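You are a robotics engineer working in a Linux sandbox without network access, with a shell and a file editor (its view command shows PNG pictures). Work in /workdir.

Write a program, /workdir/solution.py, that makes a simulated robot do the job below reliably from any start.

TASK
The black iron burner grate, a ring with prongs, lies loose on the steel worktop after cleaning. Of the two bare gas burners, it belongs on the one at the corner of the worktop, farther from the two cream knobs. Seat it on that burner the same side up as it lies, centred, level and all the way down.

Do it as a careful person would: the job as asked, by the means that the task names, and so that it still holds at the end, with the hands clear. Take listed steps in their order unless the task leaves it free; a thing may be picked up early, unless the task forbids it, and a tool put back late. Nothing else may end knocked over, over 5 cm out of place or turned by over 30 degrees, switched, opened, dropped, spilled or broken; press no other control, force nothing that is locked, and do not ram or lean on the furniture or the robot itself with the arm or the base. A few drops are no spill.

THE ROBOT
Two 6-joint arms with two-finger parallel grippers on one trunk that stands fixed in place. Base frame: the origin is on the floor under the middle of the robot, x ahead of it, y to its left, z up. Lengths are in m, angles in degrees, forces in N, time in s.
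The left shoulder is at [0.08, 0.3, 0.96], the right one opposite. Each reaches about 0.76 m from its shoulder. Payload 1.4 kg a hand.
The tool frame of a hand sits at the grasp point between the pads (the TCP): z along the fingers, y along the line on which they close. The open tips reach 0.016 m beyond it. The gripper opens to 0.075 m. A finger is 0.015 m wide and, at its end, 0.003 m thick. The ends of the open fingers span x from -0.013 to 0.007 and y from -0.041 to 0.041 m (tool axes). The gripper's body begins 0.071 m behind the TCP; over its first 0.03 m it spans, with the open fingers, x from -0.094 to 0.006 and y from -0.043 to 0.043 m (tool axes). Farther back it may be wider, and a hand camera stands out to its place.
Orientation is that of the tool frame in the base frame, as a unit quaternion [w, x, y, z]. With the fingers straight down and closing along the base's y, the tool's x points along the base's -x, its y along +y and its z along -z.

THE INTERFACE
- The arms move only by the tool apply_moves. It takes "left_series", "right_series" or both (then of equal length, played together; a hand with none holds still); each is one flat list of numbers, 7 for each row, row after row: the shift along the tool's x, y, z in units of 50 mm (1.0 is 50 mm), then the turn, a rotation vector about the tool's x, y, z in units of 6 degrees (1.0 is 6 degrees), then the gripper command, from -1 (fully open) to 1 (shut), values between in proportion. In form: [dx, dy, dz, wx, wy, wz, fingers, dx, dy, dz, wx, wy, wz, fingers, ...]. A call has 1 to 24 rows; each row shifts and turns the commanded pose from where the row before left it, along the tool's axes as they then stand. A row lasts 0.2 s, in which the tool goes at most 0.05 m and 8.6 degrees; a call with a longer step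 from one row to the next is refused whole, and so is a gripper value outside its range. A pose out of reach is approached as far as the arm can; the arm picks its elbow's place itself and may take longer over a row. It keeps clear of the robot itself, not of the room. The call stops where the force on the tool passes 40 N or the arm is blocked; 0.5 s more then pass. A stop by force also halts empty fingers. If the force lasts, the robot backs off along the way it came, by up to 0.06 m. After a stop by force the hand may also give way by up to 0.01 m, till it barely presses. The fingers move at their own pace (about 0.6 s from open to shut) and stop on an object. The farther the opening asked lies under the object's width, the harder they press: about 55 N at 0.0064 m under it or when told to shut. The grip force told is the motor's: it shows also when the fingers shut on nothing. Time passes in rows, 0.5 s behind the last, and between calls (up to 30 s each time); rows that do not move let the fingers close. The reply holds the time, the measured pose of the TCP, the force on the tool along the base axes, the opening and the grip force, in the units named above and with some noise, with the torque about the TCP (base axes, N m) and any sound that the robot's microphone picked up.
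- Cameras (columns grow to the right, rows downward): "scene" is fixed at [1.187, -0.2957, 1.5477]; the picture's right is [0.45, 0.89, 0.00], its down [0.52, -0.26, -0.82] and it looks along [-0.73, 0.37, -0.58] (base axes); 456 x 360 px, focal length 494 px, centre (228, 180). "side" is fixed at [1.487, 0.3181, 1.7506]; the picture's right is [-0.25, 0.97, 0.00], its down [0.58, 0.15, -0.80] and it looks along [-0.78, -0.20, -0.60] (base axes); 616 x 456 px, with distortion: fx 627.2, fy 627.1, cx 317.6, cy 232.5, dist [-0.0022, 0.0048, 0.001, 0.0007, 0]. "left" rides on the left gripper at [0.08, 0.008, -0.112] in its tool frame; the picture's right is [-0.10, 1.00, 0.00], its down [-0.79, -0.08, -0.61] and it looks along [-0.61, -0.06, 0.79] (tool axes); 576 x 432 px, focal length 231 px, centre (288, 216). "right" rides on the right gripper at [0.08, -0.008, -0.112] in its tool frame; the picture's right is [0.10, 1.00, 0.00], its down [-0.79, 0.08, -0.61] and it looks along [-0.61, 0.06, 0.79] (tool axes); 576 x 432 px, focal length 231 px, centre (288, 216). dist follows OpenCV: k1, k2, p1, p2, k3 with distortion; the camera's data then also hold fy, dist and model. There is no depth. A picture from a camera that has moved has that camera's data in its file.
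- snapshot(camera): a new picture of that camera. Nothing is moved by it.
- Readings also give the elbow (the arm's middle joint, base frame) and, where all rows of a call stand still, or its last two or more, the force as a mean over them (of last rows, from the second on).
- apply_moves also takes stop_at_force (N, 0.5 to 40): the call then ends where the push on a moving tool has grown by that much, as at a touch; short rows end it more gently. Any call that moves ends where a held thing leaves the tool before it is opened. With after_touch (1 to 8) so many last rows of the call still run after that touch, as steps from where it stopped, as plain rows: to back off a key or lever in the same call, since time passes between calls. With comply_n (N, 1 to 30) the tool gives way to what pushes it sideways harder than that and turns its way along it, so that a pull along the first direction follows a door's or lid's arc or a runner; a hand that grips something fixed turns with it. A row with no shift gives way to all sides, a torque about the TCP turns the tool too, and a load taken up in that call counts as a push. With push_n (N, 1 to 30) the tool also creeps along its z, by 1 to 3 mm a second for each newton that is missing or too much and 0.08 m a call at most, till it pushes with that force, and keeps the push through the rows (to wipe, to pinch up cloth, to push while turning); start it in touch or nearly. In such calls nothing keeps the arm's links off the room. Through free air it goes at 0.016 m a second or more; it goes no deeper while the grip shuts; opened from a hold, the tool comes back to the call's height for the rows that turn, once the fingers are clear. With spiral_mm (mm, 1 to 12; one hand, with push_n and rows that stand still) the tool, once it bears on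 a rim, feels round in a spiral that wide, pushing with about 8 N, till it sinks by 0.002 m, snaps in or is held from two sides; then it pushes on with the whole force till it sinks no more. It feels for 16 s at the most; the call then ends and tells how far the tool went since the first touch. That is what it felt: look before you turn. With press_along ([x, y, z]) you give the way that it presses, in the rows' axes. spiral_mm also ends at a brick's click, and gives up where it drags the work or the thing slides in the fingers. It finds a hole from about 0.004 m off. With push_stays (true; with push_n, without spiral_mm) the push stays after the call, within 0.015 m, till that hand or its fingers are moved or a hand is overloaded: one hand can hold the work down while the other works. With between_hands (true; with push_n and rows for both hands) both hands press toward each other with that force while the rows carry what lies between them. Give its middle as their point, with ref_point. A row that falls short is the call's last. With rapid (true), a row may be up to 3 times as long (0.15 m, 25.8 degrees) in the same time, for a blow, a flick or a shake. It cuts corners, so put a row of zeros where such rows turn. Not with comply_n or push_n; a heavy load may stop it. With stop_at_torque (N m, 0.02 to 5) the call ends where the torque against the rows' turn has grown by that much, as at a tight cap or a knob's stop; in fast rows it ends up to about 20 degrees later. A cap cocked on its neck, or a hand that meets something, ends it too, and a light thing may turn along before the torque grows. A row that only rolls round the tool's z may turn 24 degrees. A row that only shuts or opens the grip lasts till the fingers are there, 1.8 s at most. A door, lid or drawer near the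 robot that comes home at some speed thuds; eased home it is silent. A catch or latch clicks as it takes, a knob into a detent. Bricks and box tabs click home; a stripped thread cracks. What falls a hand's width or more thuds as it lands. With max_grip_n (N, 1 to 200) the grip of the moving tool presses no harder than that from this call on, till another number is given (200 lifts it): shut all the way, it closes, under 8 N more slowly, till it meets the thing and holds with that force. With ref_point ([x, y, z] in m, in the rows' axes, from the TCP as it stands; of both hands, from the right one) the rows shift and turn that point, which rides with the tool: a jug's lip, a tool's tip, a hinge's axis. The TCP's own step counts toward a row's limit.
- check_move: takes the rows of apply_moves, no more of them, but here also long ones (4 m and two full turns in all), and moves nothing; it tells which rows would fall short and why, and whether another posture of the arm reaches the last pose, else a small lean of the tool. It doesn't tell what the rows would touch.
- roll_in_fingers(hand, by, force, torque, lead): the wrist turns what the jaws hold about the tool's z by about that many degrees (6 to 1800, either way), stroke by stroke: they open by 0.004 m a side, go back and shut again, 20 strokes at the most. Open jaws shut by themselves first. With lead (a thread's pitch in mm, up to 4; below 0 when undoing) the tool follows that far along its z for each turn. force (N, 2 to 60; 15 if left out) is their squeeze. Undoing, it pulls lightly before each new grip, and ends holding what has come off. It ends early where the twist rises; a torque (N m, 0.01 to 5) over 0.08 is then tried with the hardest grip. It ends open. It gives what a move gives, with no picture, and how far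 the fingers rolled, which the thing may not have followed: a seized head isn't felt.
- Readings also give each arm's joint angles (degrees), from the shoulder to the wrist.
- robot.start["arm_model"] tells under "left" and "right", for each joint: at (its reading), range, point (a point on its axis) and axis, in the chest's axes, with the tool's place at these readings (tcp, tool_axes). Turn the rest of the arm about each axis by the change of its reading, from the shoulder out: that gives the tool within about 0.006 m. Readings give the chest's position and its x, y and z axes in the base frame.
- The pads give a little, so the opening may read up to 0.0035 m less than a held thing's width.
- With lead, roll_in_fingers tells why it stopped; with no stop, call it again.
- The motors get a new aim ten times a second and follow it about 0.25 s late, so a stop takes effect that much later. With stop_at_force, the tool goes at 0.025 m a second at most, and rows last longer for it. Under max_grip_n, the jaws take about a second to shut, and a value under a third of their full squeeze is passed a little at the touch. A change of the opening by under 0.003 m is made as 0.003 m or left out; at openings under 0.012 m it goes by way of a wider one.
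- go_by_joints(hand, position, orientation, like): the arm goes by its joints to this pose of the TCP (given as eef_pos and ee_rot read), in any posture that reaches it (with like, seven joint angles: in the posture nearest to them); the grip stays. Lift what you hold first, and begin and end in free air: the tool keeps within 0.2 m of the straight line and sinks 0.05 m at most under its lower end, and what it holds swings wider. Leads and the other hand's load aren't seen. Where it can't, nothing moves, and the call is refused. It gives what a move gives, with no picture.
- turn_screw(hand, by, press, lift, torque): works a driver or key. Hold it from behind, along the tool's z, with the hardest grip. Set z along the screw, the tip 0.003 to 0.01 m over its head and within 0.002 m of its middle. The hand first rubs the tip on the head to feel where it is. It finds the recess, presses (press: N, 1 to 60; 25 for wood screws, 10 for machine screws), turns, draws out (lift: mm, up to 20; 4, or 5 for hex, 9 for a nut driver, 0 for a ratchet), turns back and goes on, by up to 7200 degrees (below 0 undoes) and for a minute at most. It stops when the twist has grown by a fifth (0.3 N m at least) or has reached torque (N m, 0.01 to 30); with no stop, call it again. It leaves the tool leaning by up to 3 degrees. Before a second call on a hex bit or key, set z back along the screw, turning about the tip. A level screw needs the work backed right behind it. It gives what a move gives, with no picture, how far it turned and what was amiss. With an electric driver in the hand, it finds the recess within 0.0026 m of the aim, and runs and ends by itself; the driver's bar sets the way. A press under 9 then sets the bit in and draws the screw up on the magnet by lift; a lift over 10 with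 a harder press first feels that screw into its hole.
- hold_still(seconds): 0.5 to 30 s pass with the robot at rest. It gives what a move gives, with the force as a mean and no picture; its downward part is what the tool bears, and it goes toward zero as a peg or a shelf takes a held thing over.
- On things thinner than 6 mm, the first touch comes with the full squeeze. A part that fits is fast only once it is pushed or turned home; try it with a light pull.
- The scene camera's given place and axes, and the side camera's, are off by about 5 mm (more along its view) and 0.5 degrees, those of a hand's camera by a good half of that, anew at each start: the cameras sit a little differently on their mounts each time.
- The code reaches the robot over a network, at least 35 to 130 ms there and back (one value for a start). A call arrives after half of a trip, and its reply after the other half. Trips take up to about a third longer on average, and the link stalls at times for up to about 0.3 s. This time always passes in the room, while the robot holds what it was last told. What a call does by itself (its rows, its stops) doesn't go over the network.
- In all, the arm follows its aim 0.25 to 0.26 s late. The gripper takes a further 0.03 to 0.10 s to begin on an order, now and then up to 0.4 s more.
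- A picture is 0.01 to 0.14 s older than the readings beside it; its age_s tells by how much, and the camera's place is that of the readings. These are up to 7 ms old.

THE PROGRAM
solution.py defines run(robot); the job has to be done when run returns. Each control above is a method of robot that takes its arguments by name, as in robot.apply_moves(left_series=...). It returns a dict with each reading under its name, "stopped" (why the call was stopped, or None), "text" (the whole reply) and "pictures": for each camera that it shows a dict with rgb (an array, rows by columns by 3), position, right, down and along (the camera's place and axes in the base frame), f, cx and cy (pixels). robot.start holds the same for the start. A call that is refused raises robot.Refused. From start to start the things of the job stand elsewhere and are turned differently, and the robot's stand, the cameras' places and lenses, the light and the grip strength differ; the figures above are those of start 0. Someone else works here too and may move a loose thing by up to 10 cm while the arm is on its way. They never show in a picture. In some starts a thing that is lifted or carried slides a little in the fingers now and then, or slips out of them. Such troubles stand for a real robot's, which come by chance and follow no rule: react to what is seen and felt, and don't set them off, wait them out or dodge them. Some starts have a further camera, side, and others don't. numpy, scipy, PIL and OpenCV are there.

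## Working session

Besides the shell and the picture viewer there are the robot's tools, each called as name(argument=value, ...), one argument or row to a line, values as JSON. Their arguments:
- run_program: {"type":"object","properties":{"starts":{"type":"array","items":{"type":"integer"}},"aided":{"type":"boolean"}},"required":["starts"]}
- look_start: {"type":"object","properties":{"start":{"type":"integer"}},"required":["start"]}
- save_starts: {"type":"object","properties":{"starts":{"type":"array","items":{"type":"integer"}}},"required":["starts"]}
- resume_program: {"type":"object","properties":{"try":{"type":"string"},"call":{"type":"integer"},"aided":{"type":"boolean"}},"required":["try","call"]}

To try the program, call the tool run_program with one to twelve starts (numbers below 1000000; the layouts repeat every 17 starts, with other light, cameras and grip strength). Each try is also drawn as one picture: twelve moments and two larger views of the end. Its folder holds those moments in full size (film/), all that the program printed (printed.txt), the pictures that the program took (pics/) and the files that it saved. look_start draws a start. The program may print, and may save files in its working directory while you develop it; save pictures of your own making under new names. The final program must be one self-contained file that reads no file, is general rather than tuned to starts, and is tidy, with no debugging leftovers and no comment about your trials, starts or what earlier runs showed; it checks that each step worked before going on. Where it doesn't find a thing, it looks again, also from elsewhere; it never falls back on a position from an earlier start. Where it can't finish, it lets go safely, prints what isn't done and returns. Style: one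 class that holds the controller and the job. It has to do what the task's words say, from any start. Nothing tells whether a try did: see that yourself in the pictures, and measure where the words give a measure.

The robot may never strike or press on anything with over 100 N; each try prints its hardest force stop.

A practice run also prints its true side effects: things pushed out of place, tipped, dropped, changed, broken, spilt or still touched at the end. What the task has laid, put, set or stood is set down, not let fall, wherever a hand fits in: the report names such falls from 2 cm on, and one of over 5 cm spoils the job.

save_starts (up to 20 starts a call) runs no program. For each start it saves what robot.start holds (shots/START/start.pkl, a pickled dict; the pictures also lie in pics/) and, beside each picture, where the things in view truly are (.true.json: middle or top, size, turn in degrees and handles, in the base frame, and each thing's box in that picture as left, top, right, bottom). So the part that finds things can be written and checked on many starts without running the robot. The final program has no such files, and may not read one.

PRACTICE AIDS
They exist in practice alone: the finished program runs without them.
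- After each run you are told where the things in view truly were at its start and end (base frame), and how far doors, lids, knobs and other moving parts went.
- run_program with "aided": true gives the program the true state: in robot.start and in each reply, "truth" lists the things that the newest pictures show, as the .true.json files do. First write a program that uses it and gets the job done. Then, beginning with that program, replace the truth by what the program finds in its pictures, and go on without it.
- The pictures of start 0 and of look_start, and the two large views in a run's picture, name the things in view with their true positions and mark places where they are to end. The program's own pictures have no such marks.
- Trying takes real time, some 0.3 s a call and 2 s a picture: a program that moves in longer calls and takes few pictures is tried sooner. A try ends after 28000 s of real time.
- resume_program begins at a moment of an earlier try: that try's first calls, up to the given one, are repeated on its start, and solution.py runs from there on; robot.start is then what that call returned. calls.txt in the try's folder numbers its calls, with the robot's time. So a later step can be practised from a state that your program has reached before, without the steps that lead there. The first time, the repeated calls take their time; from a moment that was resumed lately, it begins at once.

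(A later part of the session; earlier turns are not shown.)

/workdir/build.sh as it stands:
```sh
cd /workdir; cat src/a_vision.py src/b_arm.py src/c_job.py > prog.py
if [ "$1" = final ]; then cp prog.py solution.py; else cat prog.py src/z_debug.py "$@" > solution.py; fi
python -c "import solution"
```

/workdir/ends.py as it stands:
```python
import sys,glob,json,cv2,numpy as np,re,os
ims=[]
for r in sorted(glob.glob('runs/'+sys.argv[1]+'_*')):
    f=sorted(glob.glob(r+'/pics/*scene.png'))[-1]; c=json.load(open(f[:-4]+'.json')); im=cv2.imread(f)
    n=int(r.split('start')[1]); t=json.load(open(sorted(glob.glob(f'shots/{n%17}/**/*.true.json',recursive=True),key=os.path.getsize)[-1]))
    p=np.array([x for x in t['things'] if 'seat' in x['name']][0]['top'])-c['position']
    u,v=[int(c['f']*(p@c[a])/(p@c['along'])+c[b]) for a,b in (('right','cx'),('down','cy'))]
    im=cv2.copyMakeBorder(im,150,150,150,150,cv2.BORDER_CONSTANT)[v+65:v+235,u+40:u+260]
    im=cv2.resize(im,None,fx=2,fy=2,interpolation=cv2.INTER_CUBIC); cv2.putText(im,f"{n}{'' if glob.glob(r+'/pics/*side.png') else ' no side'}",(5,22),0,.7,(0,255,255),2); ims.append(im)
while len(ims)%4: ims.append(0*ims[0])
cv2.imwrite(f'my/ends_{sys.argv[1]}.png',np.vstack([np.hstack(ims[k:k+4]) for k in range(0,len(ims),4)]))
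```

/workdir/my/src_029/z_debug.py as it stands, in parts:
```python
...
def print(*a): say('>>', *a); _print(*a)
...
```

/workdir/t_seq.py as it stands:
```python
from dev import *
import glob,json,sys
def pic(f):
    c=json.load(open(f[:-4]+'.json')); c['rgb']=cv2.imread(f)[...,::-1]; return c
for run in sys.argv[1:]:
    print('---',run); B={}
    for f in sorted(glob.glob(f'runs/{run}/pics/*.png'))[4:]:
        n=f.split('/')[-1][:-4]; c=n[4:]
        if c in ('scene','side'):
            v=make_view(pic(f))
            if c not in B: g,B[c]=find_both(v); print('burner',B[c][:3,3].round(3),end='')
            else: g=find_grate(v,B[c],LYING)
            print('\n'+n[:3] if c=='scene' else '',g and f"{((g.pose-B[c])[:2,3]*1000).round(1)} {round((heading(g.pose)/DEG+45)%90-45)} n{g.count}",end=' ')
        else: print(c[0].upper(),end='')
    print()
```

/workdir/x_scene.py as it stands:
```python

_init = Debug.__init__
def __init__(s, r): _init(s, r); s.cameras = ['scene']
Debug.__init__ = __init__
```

View /workdir/my/ends_029.png

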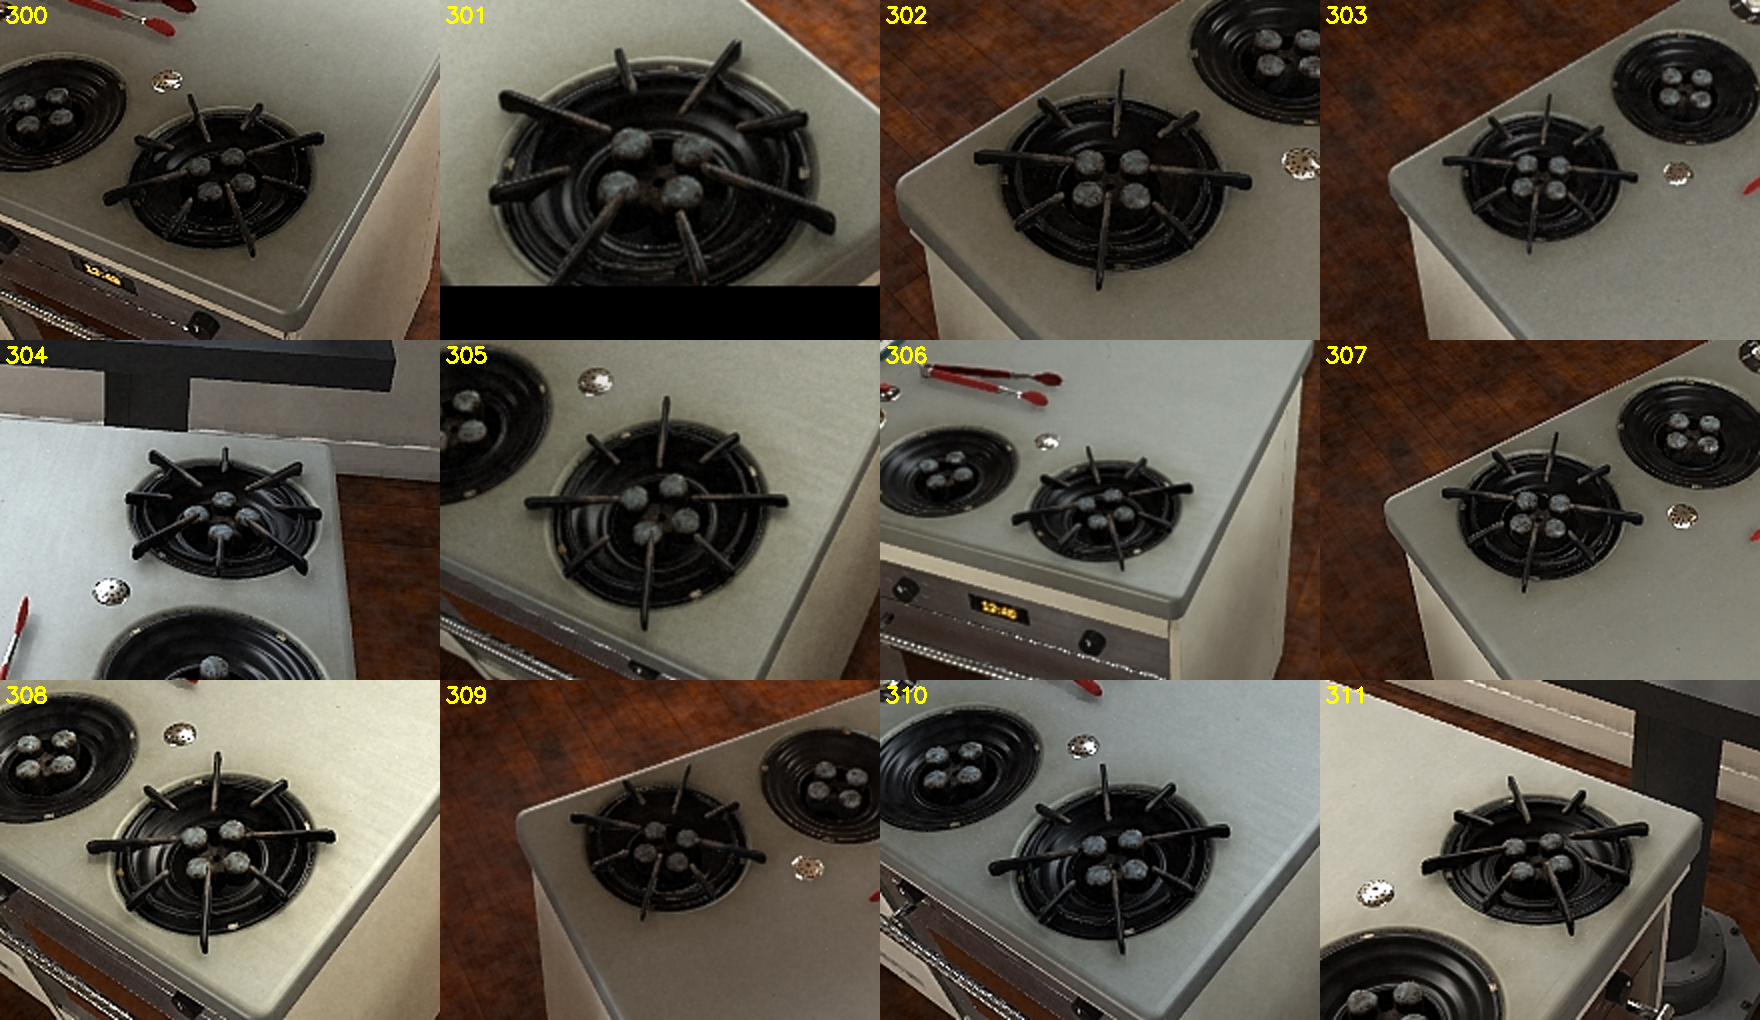

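View /workdir/my/ends_030.png

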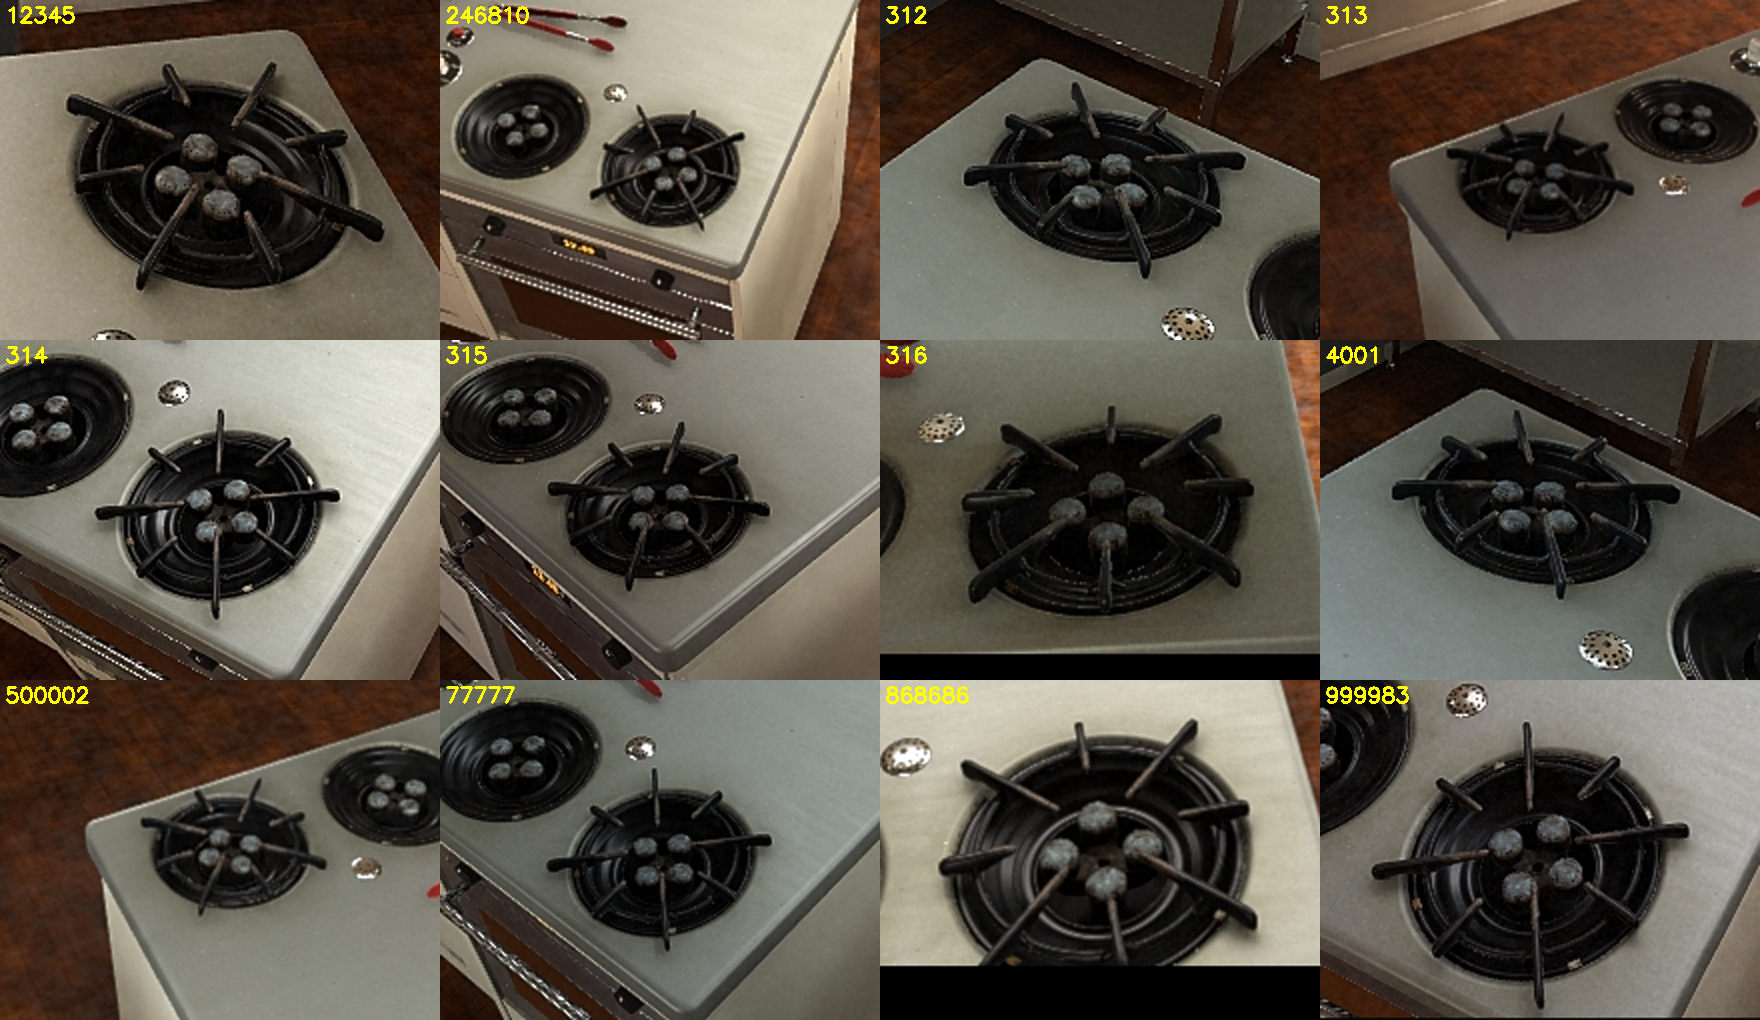

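View /workdir/runs/029_start301/film.png

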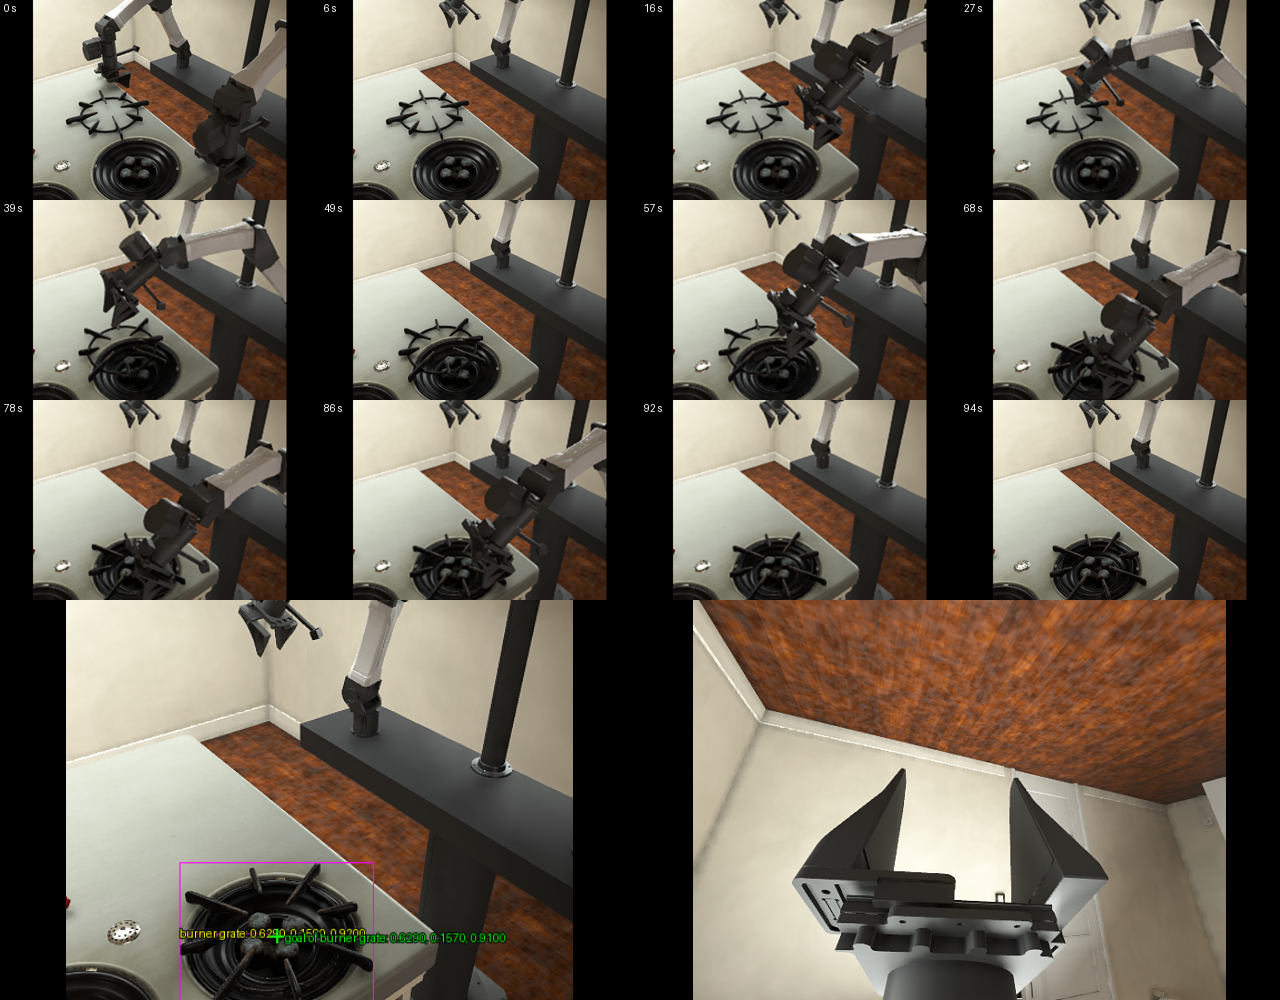

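```bash
cd /workdir && for r in runs/029_* runs/030_*; do ls $r/pics | grep -q side || echo "no side: $r"; done; bash build.sh x_scene.py
```

```text
(no output)
```

run_program(
  starts=[301,868686,316,304,303,311,306,313,246810,312,999983,300],
  aided=true,
)

```text
start 301: the program ran to its end; ended at 55 s after 37 calls; force stops 0; side effects: none; picture: runs/031_start301/film.png
truly, at the start (base frame, m): burner grate middle [0.572, -0.093, 0.922], turned -148.0 degrees; right burner's grate seat top [0.629, 0.157, 0.91], turned -180.0 degrees; drip bowl middle [0.629, 0.157, 0.893], turned -180.0 degrees
truly, at the end (base frame, m): burner grate middle [0.627, 0.156, 0.92], turned -94.0 degrees; right burner's grate seat top [0.629, 0.157, 0.91], turned -180.0 degrees
Done: the grate was last seen 1 mm from the corner burner's middle.

start 868686: the program ran to its end; ended at 86 s after 58 calls; force stops 0; side effects: none; picture: runs/031_start868686/film.png
truly, at the start (base frame, m): burner grate middle [0.572, -0.08, 0.922], turned -176.0 degrees; right burner's grate seat top [0.629, 0.157, 0.91], turned -180.0 degrees; oven temperature dial middle [0.611, 0.27, 0.726], turned to 0.0 degrees (shut 0.0, open 260.0); drip bowl middle [0.629, 0.157, 0.893], turned -180.0 degrees
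truly, at the end (base frame, m): burner grate middle [0.628, 0.159, 0.92], turned -176.0 degrees; right burner's grate seat top [0.629, 0.157, 0.91], turned -180.0 degrees
truly, parts that move: oven temperature dial turns from 0 (shut) to 260 (open) degrees: 0 at the start, 0 to 0 on the way, 0 at the end
Done: the grate was last seen 2 mm from the corner burner's middle.

start 316: the program ran to its end; ended at 48 s after 30 calls; force stops 0; side effects: none; picture: runs/031_start316/film.png
truly, at the start (base frame, m): burner grate middle [0.576, -0.171, 0.922], turned -77.0 degrees; right burner's grate seat top [0.629, 0.057, 0.91], turned -180.0 degrees; drip bowl middle [0.629, 0.057, 0.893], turned -180.0 degrees
truly, at the end (base frame, m): burner grate middle [0.626, 0.057, 0.92], turned -89.0 degrees; right burner's grate seat top [0.629, 0.057, 0.91], turned -180.0 degrees
Done: the grate was last seen 2 mm from the corner burner's middle.

start 304: the program ran to its end; ended at 153 s after 99 calls; force stops 0; side effects: none; picture: runs/031_start304/film.png
truly, at the start (base frame, m): burner grate middle [0.686, -0.162, 0.922], turned -117.0 degrees; right burner's grate seat top [0.679, 0.157, 0.91], turned -180.0 degrees; drip bowl middle [0.679, 0.157, 0.893], turned -180.0 degrees
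truly, at the end (base frame, m): burner grate middle [0.676, 0.157, 0.92], turned -90.0 degrees; right burner's grate seat top [0.679, 0.157, 0.91], turned -180.0 degrees
A step failed: stopped in row 9 (right hand): the held thing left the tool; the commanded pose is now the measured one.
A step failed: stopped in row 7 (left hand): the held thing left the tool; the commanded pose is now the measured one.
Done: the grate was last seen 2 mm from the corner burner's middle.

start 303: the program ran to its end; ended at 89 s after 54 calls; force stops 0; side effects: none; picture: runs/031_start303/film.png
truly, at the start (base frame, m): burner grate middle [0.675, -0.17, 0.922], turned -151.0 degrees; right burner's grate seat top [0.679, 0.157, 0.91], turned -180.0 degrees; oven temperature dial middle [0.661, 0.27, 0.726], turned to 0.0 degrees (shut 0.0, open 260.0); drip bowl middle [0.679, 0.157, 0.893], turned -180.0 degrees
truly, at the end (base frame, m): burner grate middle [0.678, 0.16, 0.92], turned -99.0 degrees; right burner's grate seat top [0.679, 0.157, 0.91], turned -180.0 degrees
truly, parts that move: oven temperature dial turns from 0 (shut) to 260 (open) degrees: 0 at the start, 0 to 0 on the way, 0 at the end
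Done: the grate was last seen 2 mm from the corner burner's middle.

start 311: the program ran to its end; ended at 107 s after 68 calls; force stops 0; side effects: none; picture: runs/031_start311/film.png
truly, at the start (base frame, m): burner grate middle [0.678, -0.224, 0.922], turned -165.0 degrees; right burner's grate seat top [0.679, 0.107, 0.91], turned -180.0 degrees; oven temperature dial middle [0.661, 0.22, 0.726], turned to 0.0 degrees (shut 0.0, open 260.0); drip bowl middle [0.679, 0.107, 0.893], turned -180.0 degrees
truly, at the end (base frame, m): burner grate middle [0.676, 0.105, 0.92], turned -83.0 degrees; right burner's grate seat top [0.679, 0.107, 0.91], turned -180.0 degrees
truly, parts that move: oven temperature dial turns from 0 (shut) to 260 (open) degrees: 0 at the start, 0 to 0 on the way, 0 at the end
Done: the grate was last seen 1 mm from the corner burner's middle.

start 306: the program ran to its end; ended at 136 s after 97 calls; force stops 0; side effects: none; picture: runs/031_start306/film.png
truly, at the start (base frame, m): burner grate middle [0.615, -0.113, 0.922], turned -146.0 degrees; right burner's grate seat top [0.629, 0.207, 0.91], turned -180.0 degrees; drip bowl middle [0.629, 0.207, 0.893], turned -180.0 degrees; oven temperature dial middle [0.611, 0.32, 0.726], turned to 0.0 degrees (shut 0.0, open 260.0)
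truly, at the end (base frame, m): burner grate middle [0.63, 0.206, 0.92], turned -100.0 degrees; right burner's grate seat top [0.629, 0.207, 0.91], turned -180.0 degrees
truly, parts that move: oven temperature dial turns from 0 (shut) to 260 (open) degrees: 0 at the start, 0 to 0 on the way, 0 at the end; oven mode dial turns from 0 (shut) to 270 (open) degrees: 0 at the start, 0 to 0 on the way, 0 at the end
Done: the grate was last seen 2 mm from the corner burner's middle.

start 313: the program ran to its end; ended at 100 s after 63 calls; force stops 0; side effects: none; picture: runs/031_start313/film.png
truly, at the start (base frame, m): burner grate middle [0.582, -0.121, 0.922], turned 111.0 degrees; right burner's grate seat top [0.629, 0.157, 0.91], turned -180.0 degrees; drip bowl middle [0.629, 0.157, 0.893], turned -180.0 degrees
truly, at the end (base frame, m): burner grate middle [0.631, 0.162, 0.92], turned -178.0 degrees; right burner's grate seat top [0.629, 0.157, 0.91], turned -180.0 degrees
Done: the grate was last seen 1 mm from the corner burner's middle.

start 246810: the program ran to its end; ended at 89 s after 61 calls; force stops 0; side effects: none; picture: runs/031_start246810/film.png
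truly, at the start (base frame, m): burner grate middle [0.558, -0.156, 0.922], turned 96.0 degrees; right burner's grate seat top [0.629, 0.107, 0.91], turned -180.0 degrees; oven temperature dial middle [0.611, 0.22, 0.726], turned to 0.0 degrees (shut 0.0, open 260.0); drip bowl middle [0.629, 0.107, 0.893], turned -180.0 degrees
truly, at the end (base frame, m): burner grate middle [0.628, 0.106, 0.92], turned 91.0 degrees; right burner's grate seat top [0.629, 0.107, 0.91], turned -180.0 degrees
truly, parts that move: oven temperature dial turns from 0 (shut) to 260 (open) degrees: 0 at the start, 0 to 0 on the way, 0 at the end; oven mode dial turns from 0 (shut) to 270 (open) degrees: 0 at the start, 0 to 0 on the way, 0 at the end
Done: the grate was last seen 1 mm from the corner burner's middle.

start 312: the program ran to its end; ended at 106 s after 62 calls; force stops 0; side effects: none; picture: runs/031_start312/film.png
truly, at the start (base frame, m): burner grate middle [0.628, -0.179, 0.922], turned 158.0 degrees; right burner's grate seat top [0.629, 0.107, 0.91], turned -180.0 degrees; oven temperature dial middle [0.611, 0.22, 0.726], turned to 0.0 degrees (shut 0.0, open 260.0); drip bowl middle [0.629, 0.107, 0.893], turned -180.0 degrees
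truly, at the end (base frame, m): burner grate middle [0.628, 0.109, 0.92], turned -175.0 degrees; right burner's grate seat top [0.629, 0.107, 0.91], turned -180.0 degrees
truly, parts that move: oven temperature dial turns from 0 (shut) to 260 (open) degrees: 0 at the start, 0 to 0 on the way, 0 at the end
A step failed: the grate isn't where it was seen.
Done: the grate was last seen 1 mm from the corner burner's middle.

start 999983: the program ran to its end; ended at 56 s after 34 calls; force stops 0; side effects: none; picture: runs/031_start999983/film.png
truly, at the start (base frame, m): burner grate middle [0.596, -0.1, 0.922], turned 17.0 degrees; right burner's grate seat top [0.629, 0.107, 0.91], turned -180.0 degrees; oven temperature dial middle [0.611, 0.22, 0.726], turned to 0.0 degrees (shut 0.0, open 260.0); drip bowl middle [0.629, 0.107, 0.893], turned -180.0 degrees
truly, at the end (base frame, m): burner grate middle [0.629, 0.105, 0.92], turned 80.0 degrees; right burner's grate seat top [0.629, 0.107, 0.91], turned -180.0 degrees
truly, parts that move: oven temperature dial turns from 0 (shut) to 260 (open) degrees: 0 at the start, 0 to 0 on the way, 0 at the end
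Done: the grate was last seen 2 mm from the corner burner's middle.

start 300: the program ran to its end; ended at 49 s after 34 calls; force stops 0; side effects: none; picture: runs/031_start300/film.png
truly, at the start (base frame, m): burner grate middle [0.608, -0.162, 0.922], turned 117.0 degrees; right burner's grate seat top [0.629, 0.057, 0.91], turned -180.0 degrees; oven temperature dial middle [0.611, 0.17, 0.726], turned to 0.0 degrees (shut 0.0, open 260.0); drip bowl middle [0.629, 0.057, 0.893], turned -180.0 degrees
truly, at the end (base frame, m): burner grate middle [0.627, 0.057, 0.92], turned 91.0 degrees; right burner's grate seat top [0.629, 0.057, 0.91], turned -180.0 degrees
truly, parts that move: oven temperature dial turns from 0 (shut) to 260 (open) degrees: 0 at the start, 0 to 0 on the way, 0 at the end; oven mode dial turns from 0 (shut) to 270 (open) degrees: 0 at the start, 0 to 0 on the way, 0 at the end
Done: the grate was last seen 2 mm from the corner burner's middle.
```

```bash
cd /workdir && bash build.sh final && md5sum solution.py my/final_029.py && python - <<'EOF'
import ast,re
s=open('/workdir/solution.py').read(); t=ast.parse(s)
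names=[n.name for n in ast.walk(t) if isinstance(n,(ast.FunctionDef,ast.ClassDef))]+[x.id for n in t.body if isinstance(n,ast.Assign) for tg in n.targets for x in ast.walk(tg) if isinstance(x,ast.Name)]+[a.asname or a.name for n in t.body if isinstance(n,(ast.Import,ast.ImportFrom)) for a in n.names]
print('unused:',[n for n in names if len(re.findall(r'\b'+n+r'\b',s))<2]); print('longest line',max(map(len,s.splitlines())))
EOF
```

```text
974cf810875402ce22dd1b08636784b8  solution.py
974cf810875402ce22dd1b08636784b8  my/final_029.py
unused: ['run', '__init__']
longest line 107
```

run_program(
  starts=[5100,5101,5102,5105,5107,5108,5110,5111,5112,5113,5114,5116],
)

```text
start 5100: the program ran to its end; ended at 104 s after 66 calls; force stops 0; side effects: none; picture: runs/032_start5100/film.png
truly, at the start (base frame, m): burner grate middle [0.615, -0.113, 0.922], turned -146.0 degrees; right burner's grate seat top [0.629, 0.207, 0.91], turned -180.0 degrees; drip bowl middle [0.629, 0.207, 0.893], turned -180.0 degrees; oven temperature dial middle [0.611, 0.32, 0.726], turned to 0.0 degrees (shut 0.0, open 260.0)
truly, at the end (base frame, m): burner grate middle [0.63, 0.209, 0.92], turned -100.0 degrees; right burner's grate seat top [0.629, 0.207, 0.91], turned -180.0 degrees
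truly, parts that move: oven temperature dial turns from 0 (shut) to 260 (open) degrees: 0 at the start, 0 to 0 on the way, 0 at the end; oven mode dial turns from 0 (shut) to 270 (open) degrees: 0 at the start, 0 to 0 on the way, 0 at the end
Done: the grate was last seen 0 mm from the corner burner's middle.

start 5101: the program ran to its end; ended at 120 s after 73 calls; force stops 0; side effects: none; picture: runs/032_start5101/film.png
truly, at the start (base frame, m): burner grate middle [0.595, -0.207, 0.922], turned 61.0 degrees; right burner's grate seat top [0.629, 0.107, 0.91], turned -180.0 degrees; oven temperature dial middle [0.611, 0.22, 0.726], turned to 0.0 degrees (shut 0.0, open 260.0); drip bowl middle [0.629, 0.107, 0.893], turned -180.0 degrees
truly, at the end (base frame, m): burner grate middle [0.628, 0.108, 0.92], turned 91.0 degrees; right burner's grate seat top [0.629, 0.107, 0.91], turned -180.0 degrees
truly, parts that move: oven temperature dial turns from 0 (shut) to 260 (open) degrees: 0 at the start, 0 to 0 on the way, 0 at the end
A step failed: stopped in row 7 (right hand): the held thing left the tool; the commanded pose is now the measured one.
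Done: the grate was last seen 1 mm from the corner burner's middle.

start 5102: the program ran to its end; ended at 70 s after 48 calls; force stops 0; side effects: none; picture: runs/032_start5102/film.png
truly, at the start (base frame, m): burner grate middle [0.6, -0.106, 0.922], turned 3.0 degrees; right burner's grate seat top [0.629, 0.107, 0.91], turned -180.0 degrees; oven temperature dial middle [0.611, 0.22, 0.726], turned to 0.0 degrees (shut 0.0, open 260.0); drip bowl middle [0.629, 0.107, 0.893], turned -180.0 degrees
truly, at the end (base frame, m): burner grate middle [0.63, 0.107, 0.92], turned 2.0 degrees; right burner's grate seat top [0.629, 0.107, 0.91], turned -180.0 degrees
truly, parts that move: oven temperature dial turns from 0 (shut) to 260 (open) degrees: 0 at the start, 0 to 0 on the way, 0 at the end; oven mode dial turns from 0 (shut) to 270 (open) degrees: 0 at the start, 0 to 0 on the way, 0 at the end
Done: the grate was last seen 1 mm from the corner burner's middle.

start 5105: the program ran to its end; ended at 135 s after 96 calls; force stops 0; side effects: none; picture: runs/032_start5105/film.png
truly, at the start (base frame, m): burner grate middle [0.678, -0.224, 0.922], turned -165.0 degrees; right burner's grate seat top [0.679, 0.107, 0.91], turned -180.0 degrees; oven temperature dial middle [0.661, 0.22, 0.726], turned to 0.0 degrees (shut 0.0, open 260.0); drip bowl middle [0.679, 0.107, 0.893], turned -180.0 degrees
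truly, at the end (base frame, m): burner grate middle [0.678, 0.11, 0.92], turned -84.0 degrees; right burner's grate seat top [0.679, 0.107, 0.91], turned -180.0 degrees
truly, parts that move: oven temperature dial turns from 0 (shut) to 260 (open) degrees: 0 at the start, 0 to 0 on the way, 0 at the end
A step failed: stopped in row 13 (right hand): the held thing left the tool; the commanded pose is now the measured one.
Done: the grate was last seen 2 mm from the corner burner's middle.

start 5107: the program ran to its end; ended at 64 s after 36 calls; force stops 0; side effects: none; picture: runs/032_start5107/film.png
truly, at the start (base frame, m): burner grate middle [0.582, -0.121, 0.922], turned 111.0 degrees; right burner's grate seat top [0.629, 0.157, 0.91], turned -180.0 degrees; drip bowl middle [0.629, 0.157, 0.893], turned -180.0 degrees
truly, at the end (base frame, m): burner grate middle [0.628, 0.158, 0.92], turned 176.0 degrees; right burner's grate seat top [0.629, 0.157, 0.91], turned -180.0 degrees
Done: the grate was last seen 1 mm from the corner burner's middle.

start 5108: the program ran to its end; ended at 81 s after 51 calls; force stops 0; side effects: none; picture: runs/032_start5108/film.png
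truly, at the start (base frame, m): burner grate middle [0.562, -0.128, 0.922], turned -11.0 degrees; right burner's grate seat top [0.629, 0.107, 0.91], turned -180.0 degrees; oven temperature dial middle [0.611, 0.22, 0.726], turned to 0.0 degrees (shut 0.0, open 260.0); drip bowl middle [0.629, 0.107, 0.893], turned -180.0 degrees
truly, at the end (base frame, m): burner grate middle [0.629, 0.109, 0.92], turned -11.0 degrees; right burner's grate seat top [0.629, 0.107, 0.91], turned -180.0 degrees
truly, parts that move: oven temperature dial turns from 0 (shut) to 260 (open) degrees: 0 at the start, 0 to 0 on the way, 0 at the end; oven mode dial turns from 0 (shut) to 270 (open) degrees: 0 at the start, 0 to 0 on the way, 0 at the end
Done: the grate was last seen 1 mm from the corner burner's middle.

start 5110: the program ran to its end; ended at 54 s after 33 calls; force stops 0; side effects: none; picture: runs/032_start5110/film.png
truly, at the start (base frame, m): burner grate middle [0.576, -0.171, 0.922], turned -77.0 degrees; right burner's grate seat top [0.629, 0.057, 0.91], turned -180.0 degrees; drip bowl middle [0.629, 0.057, 0.893], turned -180.0 degrees
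truly, at the end (base frame, m): burner grate middle [0.628, 0.055, 0.92], turned -89.0 degrees; right burner's grate seat top [0.629, 0.057, 0.91], turned -180.0 degrees
Done: the grate was last seen 2 mm from the corner burner's middle.

start 5111: the program ran to its end; ended at 64 s after 41 calls; force stops 0; side effects: none; picture: runs/032_start5111/film.png
truly, at the start (base frame, m): burner grate middle [0.608, -0.162, 0.922], turned 117.0 degrees; right burner's grate seat top [0.629, 0.057, 0.91], turned -180.0 degrees; oven temperature dial middle [0.611, 0.17, 0.726], turned to 0.0 degrees (shut 0.0, open 260.0); drip bowl middle [0.629, 0.057, 0.893], turned -180.0 degrees
truly, at the end (base frame, m): burner grate middle [0.625, 0.059, 0.92], turned 91.0 degrees; right burner's grate seat top [0.629, 0.057, 0.91], turned -180.0 degrees
truly, parts that move: oven temperature dial turns from 0 (shut) to 260 (open) degrees: 0 at the start, 0 to 0 on the way, 0 at the end
Done: the grate was last seen 2 mm from the corner burner's middle.

start 5112: the program ran to its end; ended at 122 s after 70 calls; force stops 0; side effects: none; picture: runs/032_start5112/film.png
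truly, at the start (base frame, m): burner grate middle [0.572, -0.093, 0.922], turned -148.0 degrees; right burner's grate seat top [0.629, 0.157, 0.91], turned -180.0 degrees; oven temperature dial middle [0.611, 0.27, 0.726], turned to 0.0 degrees (shut 0.0, open 260.0); drip bowl middle [0.629, 0.157, 0.893], turned -180.0 degrees
truly, at the end (base frame, m): burner grate middle [0.63, 0.158, 0.92], turned -100.0 degrees; right burner's grate seat top [0.629, 0.157, 0.91], turned -180.0 degrees
truly, parts that move: oven temperature dial turns from 0 (shut) to 260 (open) degrees: 0 at the start, 0 to 0 on the way, 0 at the end; oven mode dial turns from 0 (shut) to 270 (open) degrees: 0 at the start, 0 to 0 on the way, 0 at the end
A step failed: the grate isn't where it was seen.
Done: the grate was last seen 0 mm from the corner burner's middle.

start 5113: the program ran to its end; ended at 71 s after 51 calls; force stops 0; side effects: none; picture: runs/032_start5113/film.png
truly, at the start (base frame, m): burner grate middle [0.595, -0.159, 0.922], turned -32.0 degrees; right burner's grate seat top [0.629, 0.057, 0.91], turned -180.0 degrees; drip bowl middle [0.629, 0.057, 0.893], turned -180.0 degrees
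truly, at the end (base frame, m): burner grate middle [0.628, 0.057, 0.92], turned -19.0 degrees; right burner's grate seat top [0.629, 0.057, 0.91], turned -180.0 degrees
Done: the grate was last seen 1 mm from the corner burner's middle.

start 5114: the program ran to its end; ended at 115 s after 75 calls; force stops 0; side effects: none; picture: runs/032_start5114/film.png
truly, at the start (base frame, m): burner grate middle [0.675, -0.17, 0.922], turned -151.0 degrees; right burner's grate seat top [0.679, 0.157, 0.91], turned -180.0 degrees; oven temperature dial middle [0.661, 0.27, 0.726], turned to 0.0 degrees (shut 0.0, open 260.0); drip bowl middle [0.679, 0.157, 0.893], turned -180.0 degrees
truly, at the end (base frame, m): burner grate middle [0.679, 0.158, 0.92], turned -89.0 degrees; right burner's grate seat top [0.679, 0.157, 0.91], turned -180.0 degrees
truly, parts that move: oven temperature dial turns from 0 (shut) to 260 (open) degrees: 0 at the start, 0 to 0 on the way, 0 at the end
Done: the grate was last seen 1 mm from the corner burner's middle.

start 5116: the program ran to its end; ended at 119 s after 73 calls; force stops 0; side effects: none; picture: runs/032_start5116/film.png
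truly, at the start (base frame, m): burner grate middle [0.598, -0.068, 0.922], turned 47.0 degrees; right burner's grate seat top [0.629, 0.157, 0.91], turned -180.0 degrees; oven temperature dial middle [0.611, 0.27, 0.726], turned to 0.0 degrees (shut 0.0, open 260.0); drip bowl middle [0.629, 0.157, 0.893], turned -180.0 degrees
truly, at the end (base frame, m): burner grate middle [0.63, 0.157, 0.92], turned 80.0 degrees; right burner's grate seat top [0.629, 0.157, 0.91], turned -180.0 degrees
truly, parts that move: oven temperature dial turns from 0 (shut) to 260 (open) degrees: 0 at the start, 0 to 0 on the way, 0 at the end; oven mode dial turns from 0 (shut) to 270 (open) degrees: 0 at the start, 0 to 0 on the way, 0 at the end
A step failed: the grate isn't where it was seen.
Done: the grate was last seen 1 mm from the corner burner's middle.
```

```bash
cd /workdir && python ends.py 032 && md5sum solution.py && echo slips: && grep -l "left the tool" runs/{029,030,032}_*/printed.txt && echo relooks: && grep -l "isn't where" runs/{029,030,032}_*/printed.txt && echo other: && grep -h "failed\|Not done" runs/{029,030,032}_*/printed.txt | sed -E 's/row [0-9]+/row N/' | sort | uniq -c; for r in runs/032_*; do ls $r/pics | grep -q side || echo "no side: $r"; done; for r in 029_start303 029_start310 029_start311 032_start5112 032_start5116; do echo "-- $r"; python t_seq.py $r | head -6; done
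```

```text
974cf810875402ce22dd1b08636784b8  solution.py
slips:
runs/029_start301/printed.txt
runs/029_start304/printed.txt
runs/030_start246810/printed.txt
runs/032_start5101/printed.txt
runs/032_start5105/printed.txt
relooks:
runs/029_start303/printed.txt
runs/029_start310/printed.txt
runs/029_start311/printed.txt
runs/032_start5112/printed.txt
runs/032_start5116/printed.txt
other:
      3 A step failed: stopped in row N (left hand): the held thing left the tool; the commanded pose is now the measured one.
      2 A step failed: stopped in row N (right hand): the held thing left the tool; the commanded pose is now the measured one.
      5 A step failed: the grate isn't where it was seen.
-- 029_start303
--- 029_start303
burner [0.674 0.15  0.912]
004 [  -5.  -327.3] 29 n877 burner [0.673 0.156 0.905] [  -4.8 -327. ] 29 n848 RR
020 [  51.3 -409.7] 29 n871  [  51.3 -409.2] 29 n841 RRR
042 [ -14.1 -411. ] 30 n884  [ -14.  -410.7] 30 n847 RRR
073 [ -42.7 -186.7] 1 n722  [ -42.4 -186.4] 1 n814 LLL
-- 029_start310
--- 029_start310
burner [0.614 0.101 0.904]
004 [ -68.2 -264. ] 6 n801 burner [0.637 0.107 0.917] [ -73.1 -261.7] 5 n721 RR
018 [ -36.1 -315.5] 6 n793  [ -41.4 -313.5] 5 n761 RRRR
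053 [ -38.9 -154.6] 1 n722  [ -42.5 -153.2] 1 n594 LLLL
082 [-3.2 -1. ] 1 n133  [-3.7 -0.8] 1 n120 
-- 029_start311
--- 029_start311
burner [0.684 0.105 0.906]
004 [  -4.  -330.3] 14 n760 burner [0.683 0.107 0.907] [  -2. -331.] 15 n721 RR
019 [  15.5 -264.7] 14 n773  [  17.  -265.3] 14 n763 RRRR
045 [ -31.9 -268.8] 13 n761  [ -30.6 -269.8] 13 n718 RRR
079 [ -44.  -138.1] 1 n576  [ -44.1 -139.5] 2 n491 LLL
-- 032_start5112
--- 032_start5112
burner [0.63  0.154 0.909]
004 [ -58.3 -250.3] 31 n896 burner [0.628 0.167 0.909] [ -55.9 -251.6] 32 n801 LL
019 [  -9.7 -328.3] 32 n878  [  -6.2 -328.5] 33 n847 RRR
047 [ -42.6 -168.7] -10 n803  [ -41.2 -169.7] -9 n643 LLL
069 [-1.9 -4. ] -10 n158  [-3.1 -5.5] -9 n134 
-- 032_start5116
--- 032_start5116
burner [0.629 0.153 0.908]
004 [ -29.3 -224.9] -43 n774 burner [0.629 0.152 0.909] [ -31.3 -224.7] -43 n754 RR
019 [  32.6 -300.3] -43 n776  [  30.5 -300.4] -43 n756 RRRR
055 [ -43.5 -154.8] -9 n694  [ -45.2 -154.7] -9 n624 LLL
074 None  None 
```

View /workdir/my/ends_032.png

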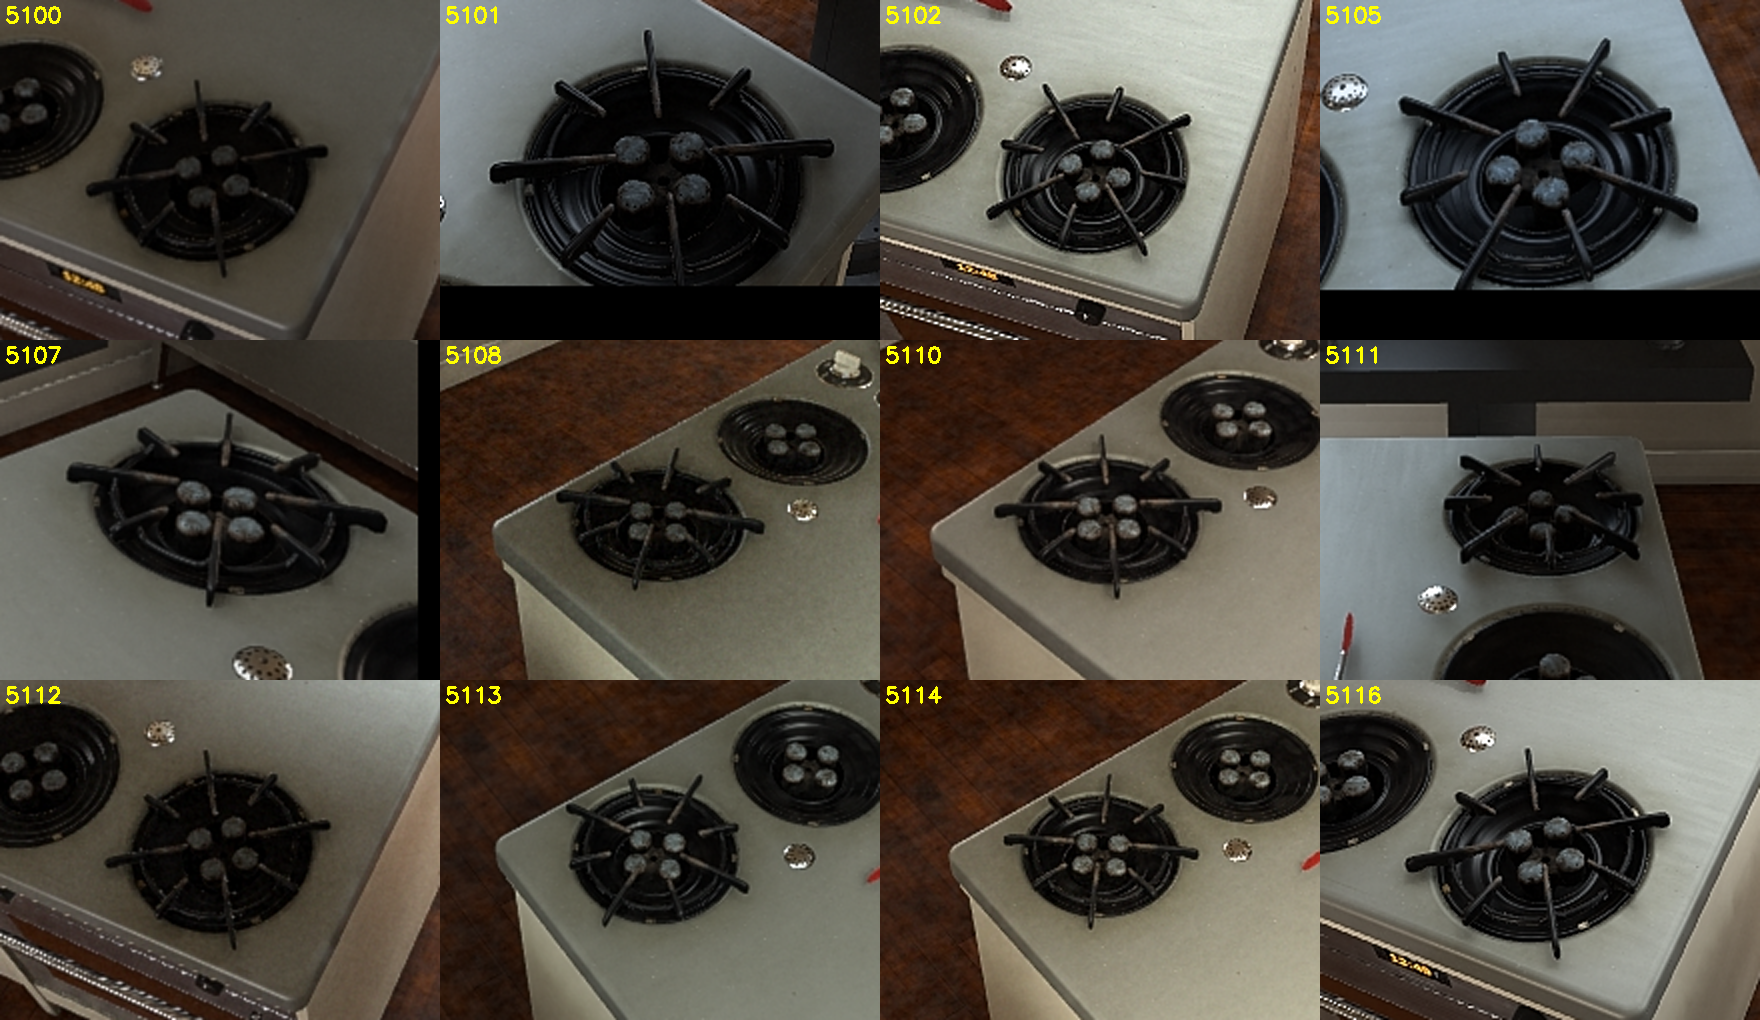

